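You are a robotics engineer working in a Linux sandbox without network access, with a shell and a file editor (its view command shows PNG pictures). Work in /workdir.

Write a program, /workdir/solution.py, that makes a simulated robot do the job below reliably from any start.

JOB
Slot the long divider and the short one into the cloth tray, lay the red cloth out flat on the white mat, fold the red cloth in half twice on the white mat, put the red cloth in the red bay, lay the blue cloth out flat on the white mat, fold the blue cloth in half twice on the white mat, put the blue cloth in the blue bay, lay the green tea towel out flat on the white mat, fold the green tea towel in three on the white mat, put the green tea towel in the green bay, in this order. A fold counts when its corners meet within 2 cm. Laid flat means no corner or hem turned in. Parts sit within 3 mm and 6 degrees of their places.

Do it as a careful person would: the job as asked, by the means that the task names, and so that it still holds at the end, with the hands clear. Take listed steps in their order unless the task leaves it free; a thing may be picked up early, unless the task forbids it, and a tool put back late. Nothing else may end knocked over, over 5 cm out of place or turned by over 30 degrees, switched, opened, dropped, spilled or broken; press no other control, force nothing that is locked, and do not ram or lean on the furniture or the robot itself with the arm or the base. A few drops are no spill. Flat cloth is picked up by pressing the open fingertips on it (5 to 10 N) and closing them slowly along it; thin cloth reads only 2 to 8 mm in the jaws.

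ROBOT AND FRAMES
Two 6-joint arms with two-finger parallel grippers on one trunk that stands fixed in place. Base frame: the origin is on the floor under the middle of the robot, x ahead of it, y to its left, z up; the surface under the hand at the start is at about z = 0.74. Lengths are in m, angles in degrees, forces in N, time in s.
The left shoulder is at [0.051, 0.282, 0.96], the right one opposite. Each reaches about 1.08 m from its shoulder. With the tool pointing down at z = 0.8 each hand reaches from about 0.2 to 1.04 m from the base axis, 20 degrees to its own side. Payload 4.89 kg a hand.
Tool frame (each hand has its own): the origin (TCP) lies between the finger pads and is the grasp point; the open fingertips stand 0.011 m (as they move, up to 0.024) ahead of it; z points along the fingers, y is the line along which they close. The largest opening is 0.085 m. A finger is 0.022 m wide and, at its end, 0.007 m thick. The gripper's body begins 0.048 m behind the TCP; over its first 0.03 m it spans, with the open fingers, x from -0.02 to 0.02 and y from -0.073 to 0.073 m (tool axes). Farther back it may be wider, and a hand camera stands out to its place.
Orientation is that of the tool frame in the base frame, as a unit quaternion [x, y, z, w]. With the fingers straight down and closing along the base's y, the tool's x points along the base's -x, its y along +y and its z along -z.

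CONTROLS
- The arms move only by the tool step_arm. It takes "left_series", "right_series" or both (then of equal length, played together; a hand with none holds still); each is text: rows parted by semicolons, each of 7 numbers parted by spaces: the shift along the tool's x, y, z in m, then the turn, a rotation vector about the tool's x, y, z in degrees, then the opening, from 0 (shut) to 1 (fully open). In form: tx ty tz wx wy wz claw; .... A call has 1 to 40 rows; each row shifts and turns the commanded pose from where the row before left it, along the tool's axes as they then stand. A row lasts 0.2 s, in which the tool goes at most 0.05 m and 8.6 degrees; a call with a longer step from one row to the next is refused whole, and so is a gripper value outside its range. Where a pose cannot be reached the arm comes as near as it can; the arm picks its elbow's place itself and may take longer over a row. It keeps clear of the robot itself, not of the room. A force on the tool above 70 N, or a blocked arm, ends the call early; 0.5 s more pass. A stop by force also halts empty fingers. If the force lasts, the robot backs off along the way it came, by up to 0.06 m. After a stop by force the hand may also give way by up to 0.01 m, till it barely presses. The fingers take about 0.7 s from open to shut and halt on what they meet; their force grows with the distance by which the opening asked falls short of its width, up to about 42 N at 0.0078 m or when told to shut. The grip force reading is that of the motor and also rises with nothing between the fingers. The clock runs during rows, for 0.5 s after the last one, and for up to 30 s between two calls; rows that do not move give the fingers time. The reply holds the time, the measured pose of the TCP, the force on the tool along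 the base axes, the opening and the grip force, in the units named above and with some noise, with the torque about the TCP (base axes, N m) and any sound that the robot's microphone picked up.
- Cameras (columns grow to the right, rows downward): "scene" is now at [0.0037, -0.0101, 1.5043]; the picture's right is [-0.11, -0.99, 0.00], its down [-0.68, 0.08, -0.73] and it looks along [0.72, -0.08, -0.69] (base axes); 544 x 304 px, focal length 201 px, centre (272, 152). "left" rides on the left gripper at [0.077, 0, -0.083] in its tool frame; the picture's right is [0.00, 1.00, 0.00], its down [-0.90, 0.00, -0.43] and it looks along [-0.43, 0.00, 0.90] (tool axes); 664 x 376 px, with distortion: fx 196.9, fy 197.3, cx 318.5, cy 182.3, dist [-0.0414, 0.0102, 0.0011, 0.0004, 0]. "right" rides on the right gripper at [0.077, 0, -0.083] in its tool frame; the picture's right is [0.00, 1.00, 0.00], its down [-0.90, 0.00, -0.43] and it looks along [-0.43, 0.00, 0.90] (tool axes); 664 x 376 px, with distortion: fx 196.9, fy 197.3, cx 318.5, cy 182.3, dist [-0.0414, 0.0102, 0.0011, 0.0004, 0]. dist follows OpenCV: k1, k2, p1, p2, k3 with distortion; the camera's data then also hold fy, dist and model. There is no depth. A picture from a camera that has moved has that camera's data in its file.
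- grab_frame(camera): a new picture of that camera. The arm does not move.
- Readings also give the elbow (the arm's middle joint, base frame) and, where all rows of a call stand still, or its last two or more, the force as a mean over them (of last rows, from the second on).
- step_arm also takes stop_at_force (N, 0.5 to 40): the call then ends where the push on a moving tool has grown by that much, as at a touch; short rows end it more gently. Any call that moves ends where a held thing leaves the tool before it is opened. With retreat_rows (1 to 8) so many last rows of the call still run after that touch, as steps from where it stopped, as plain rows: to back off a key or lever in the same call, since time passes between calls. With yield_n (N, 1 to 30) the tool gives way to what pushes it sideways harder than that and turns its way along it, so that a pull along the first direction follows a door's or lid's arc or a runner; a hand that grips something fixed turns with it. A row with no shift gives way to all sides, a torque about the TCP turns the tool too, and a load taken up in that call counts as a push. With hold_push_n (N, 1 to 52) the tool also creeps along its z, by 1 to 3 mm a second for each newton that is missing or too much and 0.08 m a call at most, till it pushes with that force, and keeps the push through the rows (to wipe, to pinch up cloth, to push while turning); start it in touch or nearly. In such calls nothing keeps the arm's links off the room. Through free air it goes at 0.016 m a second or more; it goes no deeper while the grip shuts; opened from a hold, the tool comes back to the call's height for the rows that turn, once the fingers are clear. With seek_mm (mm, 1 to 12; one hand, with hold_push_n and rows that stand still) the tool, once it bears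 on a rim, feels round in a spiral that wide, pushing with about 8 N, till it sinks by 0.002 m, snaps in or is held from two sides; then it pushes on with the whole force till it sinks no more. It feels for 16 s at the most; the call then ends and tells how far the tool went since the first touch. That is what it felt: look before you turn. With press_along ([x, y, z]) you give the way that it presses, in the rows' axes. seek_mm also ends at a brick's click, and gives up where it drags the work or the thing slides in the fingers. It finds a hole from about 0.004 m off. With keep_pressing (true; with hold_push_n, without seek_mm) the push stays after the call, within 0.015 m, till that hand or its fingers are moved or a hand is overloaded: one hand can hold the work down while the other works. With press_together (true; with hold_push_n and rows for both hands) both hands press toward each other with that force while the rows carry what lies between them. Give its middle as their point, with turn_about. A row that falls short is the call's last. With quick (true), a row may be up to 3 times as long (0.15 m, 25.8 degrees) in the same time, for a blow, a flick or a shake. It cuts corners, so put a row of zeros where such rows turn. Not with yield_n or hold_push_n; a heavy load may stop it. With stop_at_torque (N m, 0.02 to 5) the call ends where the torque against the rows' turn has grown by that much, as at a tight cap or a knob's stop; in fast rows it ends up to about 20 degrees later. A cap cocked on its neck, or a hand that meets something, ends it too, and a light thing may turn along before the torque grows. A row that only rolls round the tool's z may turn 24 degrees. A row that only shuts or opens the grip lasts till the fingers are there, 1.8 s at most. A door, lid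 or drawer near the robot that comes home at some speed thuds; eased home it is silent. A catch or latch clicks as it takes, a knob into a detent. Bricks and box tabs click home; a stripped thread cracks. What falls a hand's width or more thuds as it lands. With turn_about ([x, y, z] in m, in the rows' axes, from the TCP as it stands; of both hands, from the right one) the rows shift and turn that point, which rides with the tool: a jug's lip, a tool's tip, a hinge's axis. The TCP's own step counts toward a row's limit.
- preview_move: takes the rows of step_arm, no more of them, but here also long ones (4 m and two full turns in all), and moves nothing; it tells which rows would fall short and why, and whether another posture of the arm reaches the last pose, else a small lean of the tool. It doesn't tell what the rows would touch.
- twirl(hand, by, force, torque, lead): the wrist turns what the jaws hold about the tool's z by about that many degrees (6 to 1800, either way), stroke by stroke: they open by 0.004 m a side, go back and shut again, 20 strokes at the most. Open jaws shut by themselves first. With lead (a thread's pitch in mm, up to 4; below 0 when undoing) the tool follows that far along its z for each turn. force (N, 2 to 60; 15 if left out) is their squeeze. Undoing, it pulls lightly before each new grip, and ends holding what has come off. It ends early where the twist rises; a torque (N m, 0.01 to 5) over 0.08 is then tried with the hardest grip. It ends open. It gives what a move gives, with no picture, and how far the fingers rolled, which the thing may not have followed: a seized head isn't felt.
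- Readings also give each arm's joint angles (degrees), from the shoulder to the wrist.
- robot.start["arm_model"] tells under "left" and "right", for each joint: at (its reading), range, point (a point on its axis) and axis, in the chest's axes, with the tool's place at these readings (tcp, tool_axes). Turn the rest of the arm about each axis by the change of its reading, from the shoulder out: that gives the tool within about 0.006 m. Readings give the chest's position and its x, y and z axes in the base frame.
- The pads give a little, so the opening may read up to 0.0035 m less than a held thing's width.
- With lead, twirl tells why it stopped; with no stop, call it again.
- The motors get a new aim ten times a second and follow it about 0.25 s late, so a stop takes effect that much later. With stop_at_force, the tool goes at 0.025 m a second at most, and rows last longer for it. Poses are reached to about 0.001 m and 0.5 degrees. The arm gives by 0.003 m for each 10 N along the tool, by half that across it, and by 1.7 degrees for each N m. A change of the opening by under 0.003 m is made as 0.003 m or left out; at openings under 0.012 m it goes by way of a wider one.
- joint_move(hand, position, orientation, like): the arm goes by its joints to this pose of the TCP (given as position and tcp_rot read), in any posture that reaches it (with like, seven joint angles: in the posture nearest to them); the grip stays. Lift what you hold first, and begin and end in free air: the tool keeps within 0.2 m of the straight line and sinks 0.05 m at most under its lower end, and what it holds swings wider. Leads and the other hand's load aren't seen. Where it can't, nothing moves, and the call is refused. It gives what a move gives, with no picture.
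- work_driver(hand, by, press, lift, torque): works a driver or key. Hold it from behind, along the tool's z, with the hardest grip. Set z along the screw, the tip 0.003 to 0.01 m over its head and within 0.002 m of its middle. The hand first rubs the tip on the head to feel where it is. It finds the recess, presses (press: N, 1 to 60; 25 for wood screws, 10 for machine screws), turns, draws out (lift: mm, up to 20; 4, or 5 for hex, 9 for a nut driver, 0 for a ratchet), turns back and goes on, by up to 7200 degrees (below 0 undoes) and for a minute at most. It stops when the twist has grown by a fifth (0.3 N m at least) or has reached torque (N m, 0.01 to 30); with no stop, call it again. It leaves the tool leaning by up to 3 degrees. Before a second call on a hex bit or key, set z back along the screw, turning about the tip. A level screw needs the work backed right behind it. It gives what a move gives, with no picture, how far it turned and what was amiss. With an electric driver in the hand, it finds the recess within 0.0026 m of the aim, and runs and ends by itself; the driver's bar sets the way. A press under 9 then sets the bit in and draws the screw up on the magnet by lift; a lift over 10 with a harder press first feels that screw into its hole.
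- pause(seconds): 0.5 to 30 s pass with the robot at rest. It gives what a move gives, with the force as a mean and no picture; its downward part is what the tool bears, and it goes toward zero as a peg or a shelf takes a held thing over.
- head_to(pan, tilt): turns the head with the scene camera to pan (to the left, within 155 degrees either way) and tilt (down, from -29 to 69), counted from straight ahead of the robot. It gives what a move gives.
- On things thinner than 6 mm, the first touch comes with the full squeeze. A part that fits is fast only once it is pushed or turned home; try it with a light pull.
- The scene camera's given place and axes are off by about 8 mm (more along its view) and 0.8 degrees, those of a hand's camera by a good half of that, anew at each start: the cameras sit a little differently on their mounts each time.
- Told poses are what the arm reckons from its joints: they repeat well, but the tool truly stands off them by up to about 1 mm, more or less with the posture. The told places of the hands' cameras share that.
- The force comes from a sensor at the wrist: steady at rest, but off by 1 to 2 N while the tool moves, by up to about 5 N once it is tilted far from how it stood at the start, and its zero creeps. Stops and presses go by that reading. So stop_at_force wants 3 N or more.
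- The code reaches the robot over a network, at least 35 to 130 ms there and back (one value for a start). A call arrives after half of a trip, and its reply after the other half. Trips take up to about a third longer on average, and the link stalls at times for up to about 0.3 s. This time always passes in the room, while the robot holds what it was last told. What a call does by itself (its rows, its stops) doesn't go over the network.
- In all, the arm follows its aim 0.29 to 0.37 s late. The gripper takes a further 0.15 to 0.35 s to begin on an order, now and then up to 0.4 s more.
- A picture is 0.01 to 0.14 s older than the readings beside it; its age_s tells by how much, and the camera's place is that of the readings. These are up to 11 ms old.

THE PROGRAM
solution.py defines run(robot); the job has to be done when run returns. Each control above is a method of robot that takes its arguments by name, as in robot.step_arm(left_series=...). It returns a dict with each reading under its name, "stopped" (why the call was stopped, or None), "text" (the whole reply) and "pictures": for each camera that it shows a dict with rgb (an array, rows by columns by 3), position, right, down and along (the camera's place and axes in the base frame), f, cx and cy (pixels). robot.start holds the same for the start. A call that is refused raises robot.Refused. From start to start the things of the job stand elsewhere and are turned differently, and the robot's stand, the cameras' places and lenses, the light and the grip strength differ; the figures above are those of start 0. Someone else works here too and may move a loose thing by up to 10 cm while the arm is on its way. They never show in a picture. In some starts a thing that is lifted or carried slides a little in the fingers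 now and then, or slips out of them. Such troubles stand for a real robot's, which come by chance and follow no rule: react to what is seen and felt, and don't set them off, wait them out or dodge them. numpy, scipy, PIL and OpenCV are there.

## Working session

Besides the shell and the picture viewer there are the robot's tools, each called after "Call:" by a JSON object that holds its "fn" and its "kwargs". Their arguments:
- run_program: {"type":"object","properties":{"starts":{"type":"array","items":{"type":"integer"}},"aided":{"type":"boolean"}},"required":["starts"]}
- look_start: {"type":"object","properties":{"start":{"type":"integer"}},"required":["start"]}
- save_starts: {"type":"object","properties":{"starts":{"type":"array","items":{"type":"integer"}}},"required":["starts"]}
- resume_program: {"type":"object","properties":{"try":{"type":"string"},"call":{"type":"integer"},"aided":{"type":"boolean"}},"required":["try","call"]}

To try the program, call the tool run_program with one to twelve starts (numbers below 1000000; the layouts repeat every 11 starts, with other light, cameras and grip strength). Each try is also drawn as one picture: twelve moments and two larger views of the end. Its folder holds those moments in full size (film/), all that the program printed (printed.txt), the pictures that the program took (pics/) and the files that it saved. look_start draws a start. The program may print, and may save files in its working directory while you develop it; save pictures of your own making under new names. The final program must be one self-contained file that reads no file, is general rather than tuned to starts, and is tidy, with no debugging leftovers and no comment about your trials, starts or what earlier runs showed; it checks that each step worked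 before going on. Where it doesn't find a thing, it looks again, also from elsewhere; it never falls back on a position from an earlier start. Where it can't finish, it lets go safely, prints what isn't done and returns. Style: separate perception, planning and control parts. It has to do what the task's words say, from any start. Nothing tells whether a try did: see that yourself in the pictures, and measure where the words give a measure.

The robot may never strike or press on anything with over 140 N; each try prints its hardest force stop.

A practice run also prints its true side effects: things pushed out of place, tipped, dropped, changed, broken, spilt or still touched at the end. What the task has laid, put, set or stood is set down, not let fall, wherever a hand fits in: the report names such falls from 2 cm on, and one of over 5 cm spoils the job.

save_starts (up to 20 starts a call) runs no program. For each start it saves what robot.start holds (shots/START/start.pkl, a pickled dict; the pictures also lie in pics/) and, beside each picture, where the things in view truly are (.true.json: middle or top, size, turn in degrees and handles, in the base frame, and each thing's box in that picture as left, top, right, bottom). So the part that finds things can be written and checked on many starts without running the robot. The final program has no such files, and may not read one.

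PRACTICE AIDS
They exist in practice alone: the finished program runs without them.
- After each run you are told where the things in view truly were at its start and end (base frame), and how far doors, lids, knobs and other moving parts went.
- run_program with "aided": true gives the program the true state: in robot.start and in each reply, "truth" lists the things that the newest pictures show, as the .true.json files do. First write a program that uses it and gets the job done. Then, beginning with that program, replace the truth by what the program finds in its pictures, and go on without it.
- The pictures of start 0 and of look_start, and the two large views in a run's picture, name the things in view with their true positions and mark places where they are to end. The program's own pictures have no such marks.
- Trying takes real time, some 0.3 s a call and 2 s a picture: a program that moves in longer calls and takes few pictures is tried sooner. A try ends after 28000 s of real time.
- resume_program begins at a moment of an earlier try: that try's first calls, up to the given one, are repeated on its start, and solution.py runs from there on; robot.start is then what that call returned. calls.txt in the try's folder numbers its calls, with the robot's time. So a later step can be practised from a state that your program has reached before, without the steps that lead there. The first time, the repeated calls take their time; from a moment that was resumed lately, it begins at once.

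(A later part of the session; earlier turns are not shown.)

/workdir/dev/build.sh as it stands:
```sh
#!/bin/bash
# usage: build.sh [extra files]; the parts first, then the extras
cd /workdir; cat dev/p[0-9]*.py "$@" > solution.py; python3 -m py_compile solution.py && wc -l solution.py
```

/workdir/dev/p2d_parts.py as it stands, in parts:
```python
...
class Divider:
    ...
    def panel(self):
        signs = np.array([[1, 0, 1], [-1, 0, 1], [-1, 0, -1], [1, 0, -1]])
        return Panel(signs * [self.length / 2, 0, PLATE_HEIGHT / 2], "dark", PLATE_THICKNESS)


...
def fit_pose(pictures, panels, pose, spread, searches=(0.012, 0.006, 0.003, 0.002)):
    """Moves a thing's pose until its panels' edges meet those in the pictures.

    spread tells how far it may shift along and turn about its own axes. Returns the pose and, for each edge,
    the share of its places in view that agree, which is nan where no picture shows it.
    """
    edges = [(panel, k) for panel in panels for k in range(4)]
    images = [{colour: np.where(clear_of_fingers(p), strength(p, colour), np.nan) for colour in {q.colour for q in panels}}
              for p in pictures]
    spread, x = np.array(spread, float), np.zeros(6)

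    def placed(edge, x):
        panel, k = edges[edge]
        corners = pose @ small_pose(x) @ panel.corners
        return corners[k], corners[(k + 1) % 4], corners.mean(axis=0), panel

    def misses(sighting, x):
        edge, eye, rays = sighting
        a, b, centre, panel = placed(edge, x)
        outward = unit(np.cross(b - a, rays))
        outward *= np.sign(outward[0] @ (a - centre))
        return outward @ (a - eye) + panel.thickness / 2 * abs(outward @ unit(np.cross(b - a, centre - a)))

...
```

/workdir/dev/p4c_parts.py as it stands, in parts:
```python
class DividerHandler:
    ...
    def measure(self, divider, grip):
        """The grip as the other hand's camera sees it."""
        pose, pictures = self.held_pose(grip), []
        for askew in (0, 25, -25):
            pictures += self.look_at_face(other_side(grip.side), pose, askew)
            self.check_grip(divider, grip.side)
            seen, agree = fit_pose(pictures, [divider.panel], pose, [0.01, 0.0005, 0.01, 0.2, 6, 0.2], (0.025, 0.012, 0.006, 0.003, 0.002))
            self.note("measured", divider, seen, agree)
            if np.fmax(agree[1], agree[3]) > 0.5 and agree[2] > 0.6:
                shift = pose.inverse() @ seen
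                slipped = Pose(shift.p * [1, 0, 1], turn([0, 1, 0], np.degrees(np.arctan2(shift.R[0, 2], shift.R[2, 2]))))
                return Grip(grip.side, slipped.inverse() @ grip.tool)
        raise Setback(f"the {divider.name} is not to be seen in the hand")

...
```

```bash
cd /workdir; python3 - <<'E'
s=open('dev/p2d_parts.py').read()
s=s.replace("spread, x = np.array(spread, float), np.zeros(6)","spread, x = np.r_[spread, 0.0005], np.zeros(7)       # the last number is how far blur swells the panels")
s=s.replace("return outward @ (a - eye) + panel.thickness","return outward @ (a - eye) + x[6] + panel.thickness")
open('dev/p2d_parts.py','w').write(s)
s=open('dev/p4c_parts.py').read()
s=s.replace("[0.01, 0.0005, 0.01, 0.2, 6, 0.2]","[0.01, 0.0002, 0.01, 0.1, 6, 0.1]")
open('dev/p4c_parts.py','w').write(s)
E
dev/build.sh dev/dbg.py dev/x11.py; python3 dev/fake2.py 4; grep -v '^\[' /tmp/fk/log.txt | cut -c1-130
```

```text
1739 solution.py
  survey Bench(mat=array([ 0.74, -0.03]), yaw=np.float64(-0.011151867475638294), mat_size=array([0.29, 0.38]), mat_z=np.float64(0.
    * located long divider [0.964 0.29  0.765] err [-0. -0.  0.] yaw -0.0 pitch -0.0 true [0.964, 0.29, 0.765] -93.999999999906 0 
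    * gripped long divider [0.965 0.29  0.765] err [-0.1  0.   0. ] yaw -0.0 pitch -0.0 true [0.9647, 0.29, 0.765] -94.00588999298
    * measured long divider [ 0.739 -0.03   0.866] err [-0.2  0.6  1.2] yaw -0.0 pitch 0.0 true [0.74, -0.0299, 0.865] -89.9999851
    * measured long divider [ 0.74  -0.03   0.865] err [0.2 0.  0.2] yaw -0.0 pitch 0.1 true [0.74, -0.0299, 0.865] -89.9999821611
    * over long divider [ 0.774 -0.4    0.805] err [ 0.2 -0.   0.2] yaw 0.0 pitch -0.0 true [0.774, -0.3995, 0.8047] 89.9667938058
    * down long divider [ 0.774 -0.4    0.765] err [ 0.2 -0.   0.2] yaw 0.0 pitch -0.0 true [0.774, -0.3995, 0.7648] 89.9667938058
    * pressed long divider [ 0.774 -0.4    0.761] err [ 0.2 -0.   0.2] yaw 0.0 pitch -0.0 true [0.774, -0.3995, 0.7608] 89.9667938
    * seated long divider [ 0.774 -0.399  0.761] err [ 0.2 -0.  -0.1] yaw -0.0 pitch -0.1 true [0.774, -0.3995, 0.7608] 89.9667938
   result long divider False
    * located short divider [1.058 0.19  0.771] err [ 0. -0.  0.] yaw -0.0 pitch -0.0 true [1.058, 0.19, 0.771] -107.999999999892 
    * gripped short divider [1.065 0.188 0.774] err [-0. -0.  0.] yaw -0.0 pitch -0.0 true [1.0652, 0.1877, 0.7737] -108.007987937
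    * measured short divider [ 0.74  -0.03   0.865] err [-0.  -0.1  0.5] yaw -0.0 pitch -0.0 true [0.74, -0.0299, 0.865] 104.99999
    * measured short divider [ 0.74  -0.03   0.865] err [ 0.2 -0.   0.4] yaw -0.1 pitch 0.1 true [0.74, -0.0299, 0.865] 104.999990
    * over short divider [ 0.693 -0.4    0.805] err [ 0.2 -0.   0.4] yaw 0.0 pitch 0.0 true [0.6928, -0.3997, 0.8046] -0.044604759
    * down short divider [ 0.693 -0.4    0.765] err [ 0.2 -0.   0.4] yaw 0.0 pitch 0.0 true [0.6929, -0.3997, 0.7646] -0.044604759
    * pressed short divider [ 0.693 -0.4    0.762] err [ 0.2 -0.   0.4] yaw 0.0 pitch 0.0 true [0.6929, -0.3997, 0.7616] -0.044604
    * seated short divider [ 0.693 -0.4    0.762] err [0.4 0.  0.1] yaw 0.0 pitch 0.1 true [0.6929, -0.3997, 0.7616] -0.0446047591
   result short divider False
real 13.981763124465942
```

Call:
{"fn": "run_program", "kwargs": {"starts": [0,1,2,3,4,5,6,7,8,9,10,15], "aided": true}}

```text
start 0: the program ran to its end; ended at 123 s after 67 calls; force stops 0; side effects: long divider is still touched; picture: runs/015_start0/film.png
truly, at the start (base frame, m): long divider middle [1.071, 0.129, 0.765], turned 50.0 degrees; short divider middle [0.936, 0.209, 0.771], turned -85.0 degrees; red cloth middle [0.74, 0.204, 0.755], its own corners [[0.727, 0.285, 0.741], [0.707, 0.188, 0.753], [0.7, 0.096, 0.743], [0.718, 0.15, 0.743]], 27% lying open; white mat top [0.74, -0.08, 0.742], turned -90.0 degrees; red bay top [0.692, -0.37, 0.744], turned -90.0 degrees; blue cloth middle [0.834, 0.211, 0.757], its own corners [[0.847, 0.188, 0.741], [0.799, 0.135, 0.75], [0.886, 0.243, 0.766], [0.883, 0.247, 0.741]], 18% lying open; blue bay top [0.692, -0.53, 0.744], turned -90.0 degrees; green tea towel middle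 [0.708, 0.374, 0.757], its own corners [[0.766, 0.448, 0.751], [0.744, 0.371, 0.741], [0.687, 0.29, 0.745], [0.659, 0.414, 0.741]], 21% lying open; green bay top [0.851, -0.45, 0.744], turned -90.0 degrees; divider stand middle [0.958, 0.21, 0.751], turned -85.0 degrees; cloth tray middle [0.77, -0.45, 0.757], turned -90.0 degrees; red tape gun middle [0.764, 0.554, 0.769], turned 10.0 degrees
truly, at the end (base frame, m): long divider middle [0.739, -0.082, 0.868], turned 90.0 degrees; short divider middle [0.936, 0.209, 0.771], turned -85.0 degrees; red cloth middle [0.74, 0.204, 0.755], its own corners [[0.727, 0.285, 0.741], [0.707, 0.188, 0.753], [0.7, 0.096, 0.743], [0.718, 0.15, 0.743]], 27% lying open; white mat top [0.74, -0.08, 0.742], turned -90.0 degrees; red bay top [0.692, -0.37, 0.744], turned -90.0 degrees; blue cloth middle [0.834, 0.211, 0.757], its own corners [[0.847, 0.188, 0.741], [0.799, 0.135, 0.75], [0.886, 0.243, 0.766], [0.883, 0.247, 0.741]], 18% lying open; blue bay top [0.692, -0.53, 0.744], turned -90.0 degrees; green tea towel middle [0.708, 0.374, 0.757], its own corners [[0.766, 0.448, 0.751], [0.744, 0.371, 0.741], [0.687, 0.29, 0.745], [0.659, 0.414, 0.741]], 21% lying open; green bay top [0.851, -0.45, 0.744], turned -90.0 degrees; divider stand middle [0.958, 0.21, 0.751], turned -85.0 degrees

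start 1: the program ran to its end; ended at 102 s after 57 calls; force stops 0; side effects: long divider is still touched; picture: runs/015_start1/film.png
truly, at the start (base frame, m): long divider middle [1.021, 0.113, 0.771], turned -82.0 degrees; short divider middle [0.978, 0.106, 0.771], turned -82.0 degrees; red cloth middle [0.719, 0.118, 0.759], its own corners [[0.671, 0.212, 0.747], [0.681, 0.101, 0.744], [0.679, 0.032, 0.743], [0.71, 0.114, 0.79]], 24% lying open; white mat top [0.74, -0.13, 0.742], turned -90.0 degrees; red bay top [0.692, -0.42, 0.744], turned -90.0 degrees; blue cloth middle [0.812, 0.142, 0.76], its own corners [[0.848, 0.126, 0.741], [0.782, 0.069, 0.741], [0.808, 0.177, 0.77], [0.82, 0.241, 0.741]], 23% lying open; blue bay top [0.692, -0.58, 0.744], turned -90.0 degrees; green tea towel middle [0.673, 0.311, 0.755], its own corners [[0.715, 0.423, 0.741], [0.723, 0.301, 0.741], [0.711, 0.246, 0.741], [0.576, 0.334, 0.741]], 32% lying open; green bay top [0.851, -0.5, 0.744], turned -90.0 degrees; red tape gun middle [0.764, 0.504, 0.769], turned 10.0 degrees; divider stand middle [0.999, 0.11, 0.751], turned -82.0 degrees
truly, at the end (base frame, m): long divider middle [0.741, -0.131, 0.864], turned -90.0 degrees; short divider middle [0.978, 0.107, 0.771], turned -82.0 degrees; red cloth middle [0.719, 0.118, 0.759], its own corners [[0.671, 0.212, 0.747], [0.681, 0.101, 0.744], [0.679, 0.032, 0.743], [0.71, 0.114, 0.79]], 24% lying open; white mat top [0.74, -0.13, 0.742], turned -90.0 degrees; red bay top [0.692, -0.42, 0.744], turned -90.0 degrees; blue cloth middle [0.812, 0.142, 0.76], its own corners [[0.848, 0.126, 0.741], [0.782, 0.069, 0.741], [0.808, 0.177, 0.77], [0.82, 0.241, 0.741]], 23% lying open; blue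 bay top [0.692, -0.58, 0.744], turned -90.0 degrees; green tea towel middle [0.673, 0.311, 0.755], its own corners [[0.715, 0.423, 0.741], [0.723, 0.301, 0.741], [0.711, 0.246, 0.741], [0.576, 0.334, 0.741]], 32% lying open; green bay top [0.851, -0.5, 0.744], turned -90.0 degrees; divider stand middle [1.0, 0.11, 0.751], turned -82.0 degrees

start 2: the program ran to its end; ended at 248 s after 123 calls; force stops 0; side effects: none; picture: runs/015_start2/film.png
truly, at the start (base frame, m): long divider middle [1.031, 0.042, 0.771], turned -63.0 degrees; short divider middle [0.992, 0.022, 0.771], turned -63.0 degrees; red cloth middle [0.696, 0.089, 0.758], its own corners [[0.679, 0.156, 0.741], [0.662, 0.058, 0.741], [0.71, -0.012, 0.743], [0.782, 0.037, 0.743]], 29% lying open; white mat top [0.74, -0.18, 0.742], turned -90.0 degrees; red bay top [0.692, -0.47, 0.744], turned -90.0 degrees; blue cloth middle [0.811, 0.104, 0.759], its own corners [[0.837, 0.093, 0.741], [0.747, 0.033, 0.741], [0.911, 0.165, 0.741], [0.812, 0.191, 0.741]], 33% lying open; blue bay top [0.692, -0.63, 0.744], turned -90.0 degrees; green tea towel middle [0.708, 0.274, 0.757], its own corners [[0.766, 0.348, 0.751], [0.744, 0.271, 0.741], [0.687, 0.19, 0.745], [0.659, 0.314, 0.741]], 21% lying open; green bay top [0.851, -0.55, 0.744], turned -90.0 degrees; red tape gun middle [0.764, 0.454, 0.769], turned 10.0 degrees; divider stand middle [1.011, 0.032, 0.751], turned -63.0 degrees; cloth tray middle [0.77, -0.55, 0.757], turned -90.0 degrees
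truly, at the end (base frame, m): long divider middle [0.774, -0.55, 0.769], turned -90.0 degrees; short divider middle [0.692, -0.55, 0.769], turned 0.0 degrees; red cloth middle [0.696, 0.089, 0.758], its own corners [[0.679, 0.156, 0.741], [0.662, 0.058, 0.741], [0.71, -0.012, 0.743], [0.782, 0.037, 0.743]], 29% lying open; white mat top [0.74, -0.18, 0.742], turned -90.0 degrees; red bay top [0.693, -0.47, 0.744], turned -90.0 degrees; blue cloth middle [0.811, 0.104, 0.759], its own corners [[0.837, 0.093, 0.741], [0.747, 0.033, 0.741], [0.911, 0.165, 0.741], [0.812, 0.191, 0.741]], 33% lying open; blue bay top [0.693, -0.63, 0.744], turned -90.0 degrees; green tea towel middle [0.708, 0.274, 0.757], its own corners [[0.766, 0.348, 0.751], [0.744, 0.271, 0.741], [0.687, 0.19, 0.745], [0.659, 0.314, 0.741]], 21% lying open; green bay top [0.852, -0.55, 0.744], turned -90.0 degrees; red tape gun middle [0.764, 0.454, 0.769], turned 10.0 degrees; cloth tray middle [0.77, -0.55, 0.757], turned -90.0 degrees; brown carton back bottom flap middle [0.644, 0.68, 0.753], turned to 0.0 degrees (shut 90.0, open 0.0)
truly, parts that move: brown carton right bottom flap turns from 90 (shut) to 0 (open) degrees: -0 at the start, -0 to -0 on the way, -0 at the end; brown carton back bottom flap turns from 90 (shut) to 0 (open) degrees: 0 at the start, 0 to 0 on the way, 0 at the end

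start 3: the program ran to its end; ended at 183 s after 94 calls; force stops 0; side effects: none; picture: runs/015_start3/film.png
truly, at the start (base frame, m): long divider middle [1.009, 0.194, 0.771], turned -65.0 degrees; short divider middle [0.969, 0.175, 0.771], turned -65.0 degrees; red cloth middle [0.712, 0.169, 0.758], its own corners [[0.68, 0.255, 0.741], [0.686, 0.144, 0.749], [0.688, 0.086, 0.743], [0.794, 0.113, 0.741]], 29% lying open; white mat top [0.74, -0.08, 0.742], turned -90.0 degrees; red bay top [0.692, -0.37, 0.744], turned -90.0 degrees; blue cloth middle [0.818, 0.21, 0.755], its own corners [[0.849, 0.194, 0.741], [0.799, 0.12, 0.764], [0.832, 0.149, 0.747], [0.861, 0.31, 0.741]], 31% lying open; blue bay top [0.692, -0.53, 0.744], turned -90.0 degrees; green tea towel middle [0.708, 0.374, 0.757], its own corners [[0.766, 0.448, 0.751], [0.744, 0.371, 0.741], [0.687, 0.29, 0.745], [0.659, 0.414, 0.741]], 21% lying open; red tape gun middle [0.764, 0.554, 0.769], turned 10.0 degrees
truly, at the end (base frame, m): long divider middle [0.775, -0.449, 0.769], turned 90.0 degrees; short divider middle [0.969, 0.175, 0.771], turned -65.0 degrees; red cloth middle [0.712, 0.169, 0.758], its own corners [[0.68, 0.255, 0.741], [0.686, 0.144, 0.749], [0.688, 0.086, 0.743], [0.794, 0.113, 0.741]], 29% lying open; white mat top [0.74, -0.08, 0.742], turned -90.0 degrees; red bay top [0.693, -0.37, 0.744], turned -90.0 degrees; blue cloth middle [0.818, 0.21, 0.755], its own corners [[0.849, 0.194, 0.741], [0.799, 0.12, 0.764], [0.832, 0.149, 0.747], [0.861, 0.31, 0.741]], 31% lying open; blue bay top [0.693, -0.53, 0.744], turned -90.0 degrees; green tea towel middle [0.708, 0.374, 0.757], its own corners [[0.766, 0.448, 0.751], [0.744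, 0.371, 0.741], [0.687, 0.29, 0.745], [0.659, 0.414, 0.741]], 21% lying open; green bay top [0.852, -0.45, 0.744], turned -90.0 degrees; divider stand middle [0.989, 0.185, 0.751], turned -65.0 degrees; red tape gun middle [0.764, 0.554, 0.769], turned 10.0 degrees; cloth tray middle [0.77, -0.45, 0.757], turned -90.0 degrees
truly, parts that move: brown carton back top flap turns from 90 (shut) to 0 (open) degrees: 0 at the start, 0 to 0 on the way, 0 at the end

start 4: the program ran to its end; ended at 77 s after 47 calls; force stops 0; side effects: none; picture: runs/015_start4/film.png
truly, at the start (base frame, m): long divider middle [0.964, 0.29, 0.765], turned -94.0 degrees; short divider middle [1.058, 0.19, 0.771], turned -108.0 degrees; red cloth middle [0.724, 0.211, 0.756], its own corners [[0.654, 0.31, 0.741], [0.669, 0.197, 0.744], [0.707, 0.13, 0.743], [0.776, 0.168, 0.741]], 29% lying open; white mat top [0.74, -0.03, 0.742], turned -90.0 degrees; red bay top [0.692, -0.32, 0.744], turned -90.0 degrees; blue cloth middle [0.834, 0.261, 0.757], its own corners [[0.847, 0.238, 0.741], [0.8, 0.185, 0.749], [0.885, 0.293, 0.766], [0.883, 0.297, 0.741]], 18% lying open; blue bay top [0.692, -0.48, 0.744], turned -90.0 degrees; green tea towel middle [0.668, 0.404, 0.755], its own corners [[0.723, 0.518, 0.741], [0.706, 0.408, 0.741], [0.713, 0.331, 0.745], [0.593, 0.381, 0.741]], 30% lying open; green bay top [0.851, -0.4, 0.744], turned -90.0 degrees; red tape gun middle [0.764, 0.604, 0.769], turned 10.0 degrees; cloth tray middle [0.77, -0.4, 0.757], turned -90.0 degrees
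truly, at the end (base frame, m): long divider middle [0.964, 0.29, 0.765], turned -94.0 degrees; short divider middle [1.058, 0.19, 0.771], turned -108.0 degrees; red cloth middle [0.724, 0.211, 0.756], its own corners [[0.654, 0.31, 0.741], [0.669, 0.197, 0.744], [0.707, 0.13, 0.743], [0.776, 0.168, 0.741]], 29% lying open; white mat top [0.74, -0.03, 0.742], turned -90.0 degrees; red bay top [0.692, -0.32, 0.744], turned -90.0 degrees; blue cloth middle [0.834, 0.261, 0.757], its own corners [[0.847, 0.238, 0.741], [0.8, 0.185, 0.749], [0.885, 0.293, 0.766], [0.883, 0.297, 0.741]], 18% lying open; blue bay top [0.692, -0.48, 0.744], turned -90.0 degrees; green tea towel middle [0.668, 0.404, 0.755], its own corners [[0.723, 0.518, 0.741], [0.706, 0.408, 0.741], [0.713, 0.331, 0.745], [0.593, 0.381, 0.741]], 30% lying open; green bay top [0.851, -0.4, 0.744], turned -90.0 degrees; red tape gun middle [0.764, 0.604, 0.769], turned 10.0 degrees; divider stand middle [1.079, 0.184, 0.751], turned -108.0 degrees; cloth tray middle [0.77, -0.4, 0.757], turned -90.0 degrees

start 5: the program ran to its end; ended at 187 s after 94 calls; force stops 0; side effects: none; picture: runs/015_start5/film.png
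truly, at the start (base frame, m): long divider middle [0.984, 0.158, 0.771], turned -92.0 degrees; short divider middle [0.94, 0.16, 0.771], turned -92.0 degrees; red cloth middle [0.719, 0.172, 0.759], its own corners [[0.639, 0.229, 0.741], [0.685, 0.151, 0.741], [0.685, 0.099, 0.743], [0.734, 0.131, 0.786]], 20% lying open; white mat top [0.74, -0.08, 0.742], turned -90.0 degrees; red bay top [0.692, -0.37, 0.744], turned -90.0 degrees; blue cloth middle [0.825, 0.197, 0.759], its own corners [[0.859, 0.17, 0.741], [0.796, 0.126, 0.741], [0.876, 0.153, 0.771], [0.856, 0.305, 0.741]], 31% lying open; blue bay top [0.692, -0.53, 0.744], turned -90.0 degrees; green tea towel middle [0.745, 0.355, 0.757], its own corners [[0.807, 0.461, 0.741], [0.788, 0.353, 0.741], [0.783, 0.287, 0.743], [0.66, 0.357, 0.741]], 28% lying open; green bay top [0.851, -0.45, 0.744], turned -90.0 degrees; red tape gun middle [0.764, 0.554, 0.769], turned 10.0 degrees; cloth tray middle [0.77, -0.45, 0.757], turned -90.0 degrees; divider stand middle [0.962, 0.159, 0.751], turned -92.0 degrees
truly, at the end (base frame, m): long divider middle [0.774, -0.453, 0.769], turned 90.0 degrees; short divider middle [0.94, 0.158, 0.771], turned -90.0 degrees; red cloth middle [0.719, 0.172, 0.759], its own corners [[0.639, 0.229, 0.741], [0.685, 0.151, 0.741], [0.685, 0.099, 0.743], [0.734, 0.131, 0.786]], 20% lying open; white mat top [0.74, -0.08, 0.742], turned -90.0 degrees; red bay top [0.692, -0.372, 0.744], turned -90.0 degrees; blue cloth middle [0.825, 0.197, 0.759], its own corners [[0.859, 0.17, 0.741], [0.796, 0.126, 0.741], [0.876, 0.153, 0.771], [0.856, 0.305, 0.741]], 31% lying open; blue bay top [0.692, -0.532, 0.744], turned -90.0 degrees; green tea towel middle [0.745, 0.355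, 0.757], its own corners [[0.807, 0.461, 0.741], [0.788, 0.353, 0.741], [0.783, 0.287, 0.743], [0.66, 0.357, 0.741]], 28% lying open; green bay top [0.851, -0.452, 0.744], turned -90.0 degrees; divider stand middle [0.962, 0.158, 0.751], turned -89.0 degrees; red tape gun middle [0.764, 0.554, 0.769], turned 10.0 degrees; cloth tray middle [0.77, -0.452, 0.757], turned -90.0 degrees

start 6: the program ran to its end; ended at 196 s after 98 calls; force stops 0; side effects: none; picture: runs/015_start6/film.png
truly, at the start (base frame, m): long divider middle [1.056, -0.154, 0.765], turned 84.0 degrees; short divider middle [0.937, 0.006, 0.771], turned -97.0 degrees; red cloth middle [0.71, -0.022, 0.757], its own corners [[0.688, 0.043, 0.741], [0.663, -0.018, 0.741], [0.669, -0.131, 0.743], [0.793, -0.049, 0.747]], 33% lying open; white mat top [0.74, -0.28, 0.742], turned -90.0 degrees; red bay top [0.692, -0.57, 0.744], turned -90.0 degrees; blue cloth middle [0.834, 0.011, 0.757], its own corners [[0.847, -0.012, 0.741], [0.799, -0.065, 0.75], [0.886, 0.043, 0.766], [0.883, 0.047, 0.741]], 18% lying open; blue bay top [0.692, -0.73, 0.744], turned -90.0 degrees; green tea towel middle [0.674, 0.149, 0.757], its own corners [[0.725, 0.248, 0.741], [0.712, 0.147, 0.741], [0.717, 0.071, 0.746], [0.559, 0.171, 0.739]], 30% lying open; green bay top [0.851, -0.65, 0.744], turned -90.0 degrees; cloth tray middle [0.77, -0.65, 0.757], turned -90.0 degrees; red tape gun middle [0.764, 0.354, 0.769], turned 10.0 degrees; divider stand middle [0.959, 0.004, 0.751], turned -97.0 degrees
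truly, at the end (base frame, m): long divider middle [0.774, -0.65, 0.769], turned 90.0 degrees; short divider middle [0.937, 0.006, 0.771], turned -97.0 degrees; red cloth middle [0.71, -0.022, 0.757], its own corners [[0.688, 0.043, 0.741], [0.663, -0.018, 0.741], [0.669, -0.131, 0.743], [0.793, -0.049, 0.747]], 33% lying open; white mat top [0.74, -0.28, 0.742], turned -90.0 degrees; red bay top [0.693, -0.571, 0.744], turned -90.0 degrees; blue cloth middle [0.834, 0.011, 0.757], its own corners [[0.847, -0.012, 0.741], [0.799, -0.065, 0.75], [0.886, 0.043, 0.766], [0.883, 0.047, 0.741]], 18% lying open; blue bay top [0.693, -0.731, 0.744], turned -90.0 degrees; green tea towel middle [0.674, 0.149, 0.757], its own corners [[0.725, 0.248, 0.741], [0.712, 0.147, 0.741], [0.717, 0.071, 0.746], [0.559, 0.171, 0.739]], 30% lying open; divider stand middle [0.959, 0.004, 0.751], turned -97.0 degrees; red tape gun middle [0.764, 0.354, 0.769], turned 10.0 degrees
truly, parts that move: brown carton right bottom flap turns from 90 (shut) to 0 (open) degrees: -0 at the start, -0 to -0 on the way, -0 at the end; brown carton back bottom flap turns from 90 (shut) to 0 (open) degrees: 0 at the start, 0 to 0 on the way, 0 at the end; brown carton right wall turns from 90 (shut) to 0 (open) degrees: 2 at the start, 2 to 2 on the way, 2 at the end; brown carton back wall turns from 90 (shut) to 0 (open) degrees: 178 at the start, 178 to 178 on the way, 178 at the end

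start 7: the program ran to its end; ended at 80 s after 47 calls; force stops 0; side effects: none; picture: runs/015_start7/film.png
truly, at the start (base frame, m): long divider middle [1.073, 0.195, 0.765], turned 78.0 degrees; short divider middle [0.93, 0.202, 0.771], turned -92.0 degrees; red cloth middle [0.732, 0.199, 0.759], its own corners [[0.698, 0.301, 0.741], [0.682, 0.187, 0.745], [0.708, 0.09, 0.743], [0.753, 0.208, 0.795]], 26% lying open; white mat top [0.74, -0.08, 0.742], turned -90.0 degrees; red bay top [0.692, -0.37, 0.744], turned -90.0 degrees; blue cloth middle [0.834, 0.211, 0.757], its own corners [[0.847, 0.188, 0.741], [0.799, 0.135, 0.75], [0.885, 0.243, 0.766], [0.883, 0.247, 0.741]], 18% lying open; blue bay top [0.692, -0.53, 0.744], turned -90.0 degrees; green tea towel middle [0.708, 0.374, 0.757], its own corners [[0.766, 0.448, 0.751], [0.744, 0.371, 0.741], [0.686, 0.29, 0.748], [0.659, 0.414, 0.741]], 21% lying open; green bay top [0.851, -0.45, 0.744], turned -90.0 degrees
truly, at the end (base frame, m): long divider middle [1.075, 0.193, 0.746], turned 55.0 degrees; short divider middle [0.93, 0.202, 0.771], turned -92.0 degrees; red cloth middle [0.732, 0.199, 0.759], its own corners [[0.698, 0.301, 0.741], [0.682, 0.187, 0.745], [0.708, 0.09, 0.743], [0.753, 0.208, 0.795]], 26% lying open; white mat top [0.74, -0.08, 0.742], turned -90.0 degrees; red bay top [0.692, -0.37, 0.744], turned -90.0 degrees; blue cloth middle [0.834, 0.211, 0.757], its own corners [[0.847, 0.188, 0.741], [0.799, 0.135, 0.75], [0.885, 0.243, 0.766], [0.883, 0.247, 0.741]], 18% lying open; blue bay top [0.692, -0.53, 0.744], turned -90.0 degrees; green tea towel middle [0.708, 0.374, 0.757], its own corners [[0.766, 0.448, 0.751], [0.744, 0.371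, 0.741], [0.686, 0.29, 0.748], [0.659, 0.414, 0.741]], 21% lying open; green bay top [0.851, -0.45, 0.744], turned -90.0 degrees; divider stand middle [0.952, 0.202, 0.751], turned -92.0 degrees; red tape gun middle [0.764, 0.554, 0.769], turned 10.0 degrees; cloth tray middle [0.77, -0.45, 0.757], turned -90.0 degrees

start 8: the program ran to its end; ended at 165 s after 90 calls; force stops 0; side effects: none; picture: runs/015_start8/film.png
truly, at the start (base frame, m): long divider middle [1.109, 0.263, 0.765], turned -86.0 degrees; short divider middle [0.933, 0.28, 0.771], turned -90.0 degrees; red cloth middle [0.724, 0.215, 0.757], its own corners [[0.718, 0.293, 0.741], [0.666, 0.246, 0.746], [0.695, 0.102, 0.743], [0.747, 0.192, 0.786]], 32% lying open; white mat top [0.74, -0.03, 0.742], turned -90.0 degrees; red bay top [0.692, -0.32, 0.744], turned -90.0 degrees; blue cloth middle [0.834, 0.261, 0.757], its own corners [[0.847, 0.238, 0.741], [0.799, 0.185, 0.75], [0.886, 0.293, 0.766], [0.883, 0.297, 0.741]], 18% lying open; blue bay top [0.692, -0.48, 0.744], turned -90.0 degrees; green tea towel middle [0.651, 0.398, 0.754], its own corners [[0.726, 0.495, 0.741], [0.696, 0.396, 0.741], [0.686, 0.339, 0.741], [0.591, 0.402, 0.741]], 31% lying open; green bay top [0.851, -0.4, 0.744], turned -90.0 degrees
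truly, at the end (base frame, m): long divider middle [0.773, -0.4, 0.769], turned 90.0 degrees; short divider middle [0.933, 0.28, 0.771], turned -90.0 degrees; red cloth middle [0.724, 0.215, 0.757], its own corners [[0.718, 0.293, 0.741], [0.666, 0.246, 0.746], [0.695, 0.102, 0.743], [0.747, 0.192, 0.786]], 32% lying open; white mat top [0.74, -0.03, 0.742], turned -90.0 degrees; red bay top [0.692, -0.32, 0.744], turned -90.0 degrees; blue cloth middle [0.834, 0.261, 0.757], its own corners [[0.847, 0.238, 0.741], [0.799, 0.185, 0.75], [0.886, 0.293, 0.766], [0.883, 0.297, 0.741]], 18% lying open; blue bay top [0.692, -0.48, 0.744], turned -90.0 degrees; green tea towel middle [0.651, 0.398, 0.754], its own corners [[0.726, 0.495, 0.741], [0.696, 0.396, 0.741], [0.686, 0.339, 0.741], [0.591, 0.402, 0.741]], 31% lying open; green bay top [0.851, -0.4, 0.744], turned -90.0 degrees; divider stand middle [0.955, 0.28, 0.751], turned -90.0 degrees; red tape gun middle [0.764, 0.604, 0.769], turned 10.0 degrees; cloth tray middle [0.77, -0.4, 0.757], turned -90.0 degrees

start 9: the program ran to its end; ended at 172 s after 88 calls; force stops 0; side effects: none; picture: runs/015_start9/film.png
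truly, at the start (base frame, m): long divider middle [0.978, -0.108, 0.771], turned -81.0 degrees; short divider middle [0.935, -0.114, 0.771], turned -81.0 degrees; red cloth middle [0.714, -0.136, 0.758], its own corners [[0.706, -0.046, 0.741], [0.668, -0.136, 0.743], [0.642, -0.228, 0.745], [0.762, -0.203, 0.755]], 32% lying open; white mat top [0.74, -0.38, 0.742], turned -90.0 degrees; red bay top [0.692, -0.67, 0.744], turned -90.0 degrees; blue cloth middle [0.808, -0.114, 0.756], its own corners [[0.84, -0.118, 0.742], [0.772, -0.189, 0.741], [0.868, -0.154, 0.746], [0.822, 0.001, 0.741]], 29% lying open; blue bay top [0.692, -0.83, 0.744], turned -90.0 degrees; green tea towel middle [0.708, 0.074, 0.757], its own corners [[0.766, 0.148, 0.751], [0.744, 0.071, 0.741], [0.687, -0.01, 0.745], [0.659, 0.114, 0.741]], 21% lying open; green bay top [0.851, -0.75, 0.744], turned -90.0 degrees; red tape gun middle [0.764, 0.254, 0.769], turned 10.0 degrees
truly, at the end (base frame, m): long divider middle [0.774, -0.751, 0.769], turned -90.0 degrees; short divider middle [0.934, -0.114, 0.771], turned -81.0 degrees; red cloth middle [0.714, -0.136, 0.758], its own corners [[0.706, -0.046, 0.741], [0.668, -0.136, 0.743], [0.642, -0.228, 0.745], [0.762, -0.203, 0.755]], 32% lying open; white mat top [0.74, -0.38, 0.742], turned -90.0 degrees; red bay top [0.693, -0.672, 0.744], turned -90.0 degrees; blue cloth middle [0.808, -0.114, 0.756], its own corners [[0.84, -0.118, 0.742], [0.772, -0.189, 0.741], [0.868, -0.154, 0.746], [0.822, 0.001, 0.741]], 29% lying open; blue bay top [0.693, -0.832, 0.744], turned -90.0 degrees; green tea towel middle [0.708, 0.074, 0.757], its own corners [[0.766, 0.148, 0.751], [0.744, 0.071, 0.741], [0.687, -0.01, 0.745], [0.659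, 0.114, 0.741]], 21% lying open; divider stand middle [0.956, -0.111, 0.751], turned -81.0 degrees; red tape gun middle [0.764, 0.254, 0.769], turned 10.0 degrees
truly, parts that move: brown carton right bottom flap turns from 90 (shut) to 0 (open) degrees: -0 at the start, -0 to -0 on the way, -0 at the end; brown carton back bottom flap turns from 90 (shut) to 0 (open) degrees: 0 at the start, 0 to 0 on the way, 0 at the end; brown carton right wall turns from 90 (shut) to 0 (open) degrees: 2 at the start, 2 to 2 on the way, 2 at the end; brown carton back wall turns from 90 (shut) to 0 (open) degrees: 178 at the start, 178 to 178 on the way, 178 at the end; brown carton front bottom flap turns from 90 (shut) to 0 (open) degrees: 0 at the start, 0 to 0 on the way, 0 at the end; brown carton left bottom flap turns from 90 (shut) to 0 (open) degrees: 0 at the start, 0 to 0 on the way, 0 at the end; brown carton back top flap turns from 90 (shut) to 0 (open) degrees: 0 at the start, 0 to 0 on the way, 0 at the end

start 10: the program ran to its end; ended at 107 s after 57 calls; force stops 0; side effects: long divider is still touched; picture: runs/015_start10/film.png
truly, at the start (base frame, m): long divider middle [1.098, 0.28, 0.765], turned -104.0 degrees; short divider middle [0.93, 0.21, 0.771], turned -93.0 degrees; red cloth middle [0.737, 0.203, 0.758], its own corners [[0.707, 0.264, 0.741], [0.702, 0.155, 0.751], [0.731, 0.088, 0.743], [0.716, 0.186, 0.781]], 25% lying open; white mat top [0.74, -0.08, 0.742], turned -90.0 degrees; red bay top [0.692, -0.37, 0.744], turned -90.0 degrees; blue cloth middle [0.834, 0.211, 0.757], its own corners [[0.847, 0.188, 0.741], [0.799, 0.135, 0.75], [0.886, 0.243, 0.766], [0.883, 0.247, 0.741]], 18% lying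 open; blue bay top [0.692, -0.53, 0.744], turned -90.0 degrees; green tea towel middle [0.708, 0.374, 0.757], its own corners [[0.766, 0.448, 0.751], [0.744, 0.371, 0.741], [0.687, 0.29, 0.745], [0.659, 0.414, 0.741]], 21% lying open; green bay top [0.851, -0.45, 0.744], turned -90.0 degrees
truly, at the end (base frame, m): long divider middle [0.742, -0.081, 0.869], turned 105.0 degrees; short divider middle [0.93, 0.21, 0.771], turned -93.0 degrees; red cloth middle [0.737, 0.203, 0.758], its own corners [[0.707, 0.264, 0.741], [0.702, 0.155, 0.751], [0.731, 0.088, 0.743], [0.716, 0.186, 0.781]], 25% lying open; white mat top [0.74, -0.08, 0.742], turned -90.0 degrees; red bay top [0.692, -0.37, 0.744], turned -90.0 degrees; blue cloth middle [0.834, 0.211, 0.757], its own corners [[0.847, 0.188, 0.741], [0.799, 0.135, 0.75], [0.886, 0.243, 0.766], [0.883, 0.247, 0.741]], 18% lying open; green tea towel middle [0.708, 0.374, 0.757], its own corners [[0.766, 0.448, 0.751], [0.744, 0.371, 0.741], [0.687, 0.29, 0.745], [0.659, 0.414, 0.741]], 21% lying open; green bay top [0.851, -0.45, 0.744], turned -90.0 degrees; divider stand middle [0.952, 0.209, 0.751], turned -93.0 degrees; cloth tray middle [0.77, -0.45, 0.757], turned -90.0 degrees

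start 15: the program ran to its end; ended at 131 s after 70 calls; force stops 0; side effects: none; picture: runs/015_start15/film.png
truly, at the start (base frame, m): long divider middle [0.964, 0.29, 0.765], turned -94.0 degrees; short divider middle [1.058, 0.19, 0.771], turned -108.0 degrees; red cloth middle [0.724, 0.211, 0.756], its own corners [[0.654, 0.31, 0.741], [0.669, 0.197, 0.744], [0.707, 0.13, 0.743], [0.776, 0.168, 0.741]], 29% lying open; white mat top [0.74, -0.03, 0.742], turned -90.0 degrees; red bay top [0.692, -0.32, 0.744], turned -90.0 degrees; blue cloth middle [0.834, 0.261, 0.757], its own corners [[0.847, 0.238, 0.741], [0.8, 0.185, 0.749], [0.885, 0.293, 0.766], [0.883, 0.297, 0.741]], 18% lying open; blue bay top [0.692, -0.48, 0.744], turned -90.0 degrees; green tea towel middle [0.668, 0.404, 0.755], its own corners [[0.723, 0.518, 0.741], [0.706, 0.408, 0.741], [0.713, 0.331, 0.745], [0.593, 0.381, 0.741]], 30% lying open; green bay top [0.851, -0.4, 0.744], turned -90.0 degrees; red tape gun middle [0.764, 0.604, 0.769], turned 10.0 degrees; cloth tray middle [0.77, -0.4, 0.757], turned -90.0 degrees
truly, at the end (base frame, m): long divider middle [0.753, -0.195, 0.749], turned -172.0 degrees; short divider middle [1.058, 0.19, 0.771], turned -108.0 degrees; red cloth middle [0.724, 0.211, 0.756], its own corners [[0.654, 0.31, 0.741], [0.669, 0.197, 0.744], [0.707, 0.13, 0.743], [0.776, 0.168, 0.741]], 29% lying open; white mat top [0.74, -0.03, 0.742], turned -90.0 degrees; red bay top [0.693, -0.32, 0.744], turned -90.0 degrees; blue cloth middle [0.834, 0.261, 0.757], its own corners [[0.847, 0.238, 0.741], [0.8, 0.185, 0.749], [0.885, 0.293, 0.766], [0.883, 0.297, 0.741]], 18% lying open; blue bay top [0.692, -0.48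, 0.744], turned -90.0 degrees; green tea towel middle [0.668, 0.404, 0.755], its own corners [[0.723, 0.518, 0.741], [0.706, 0.408, 0.741], [0.713, 0.331, 0.745], [0.593, 0.381, 0.741]], 30% lying open; green bay top [0.851, -0.4, 0.744], turned -90.0 degrees; cloth tray middle [0.77, -0.4, 0.757], turned -90.0 degrees
truly, parts that move: brown carton back top flap turns from 90 (shut) to 0 (open) degrees: 0 at the start, 0 to 0 on the way, 0 at the end
```

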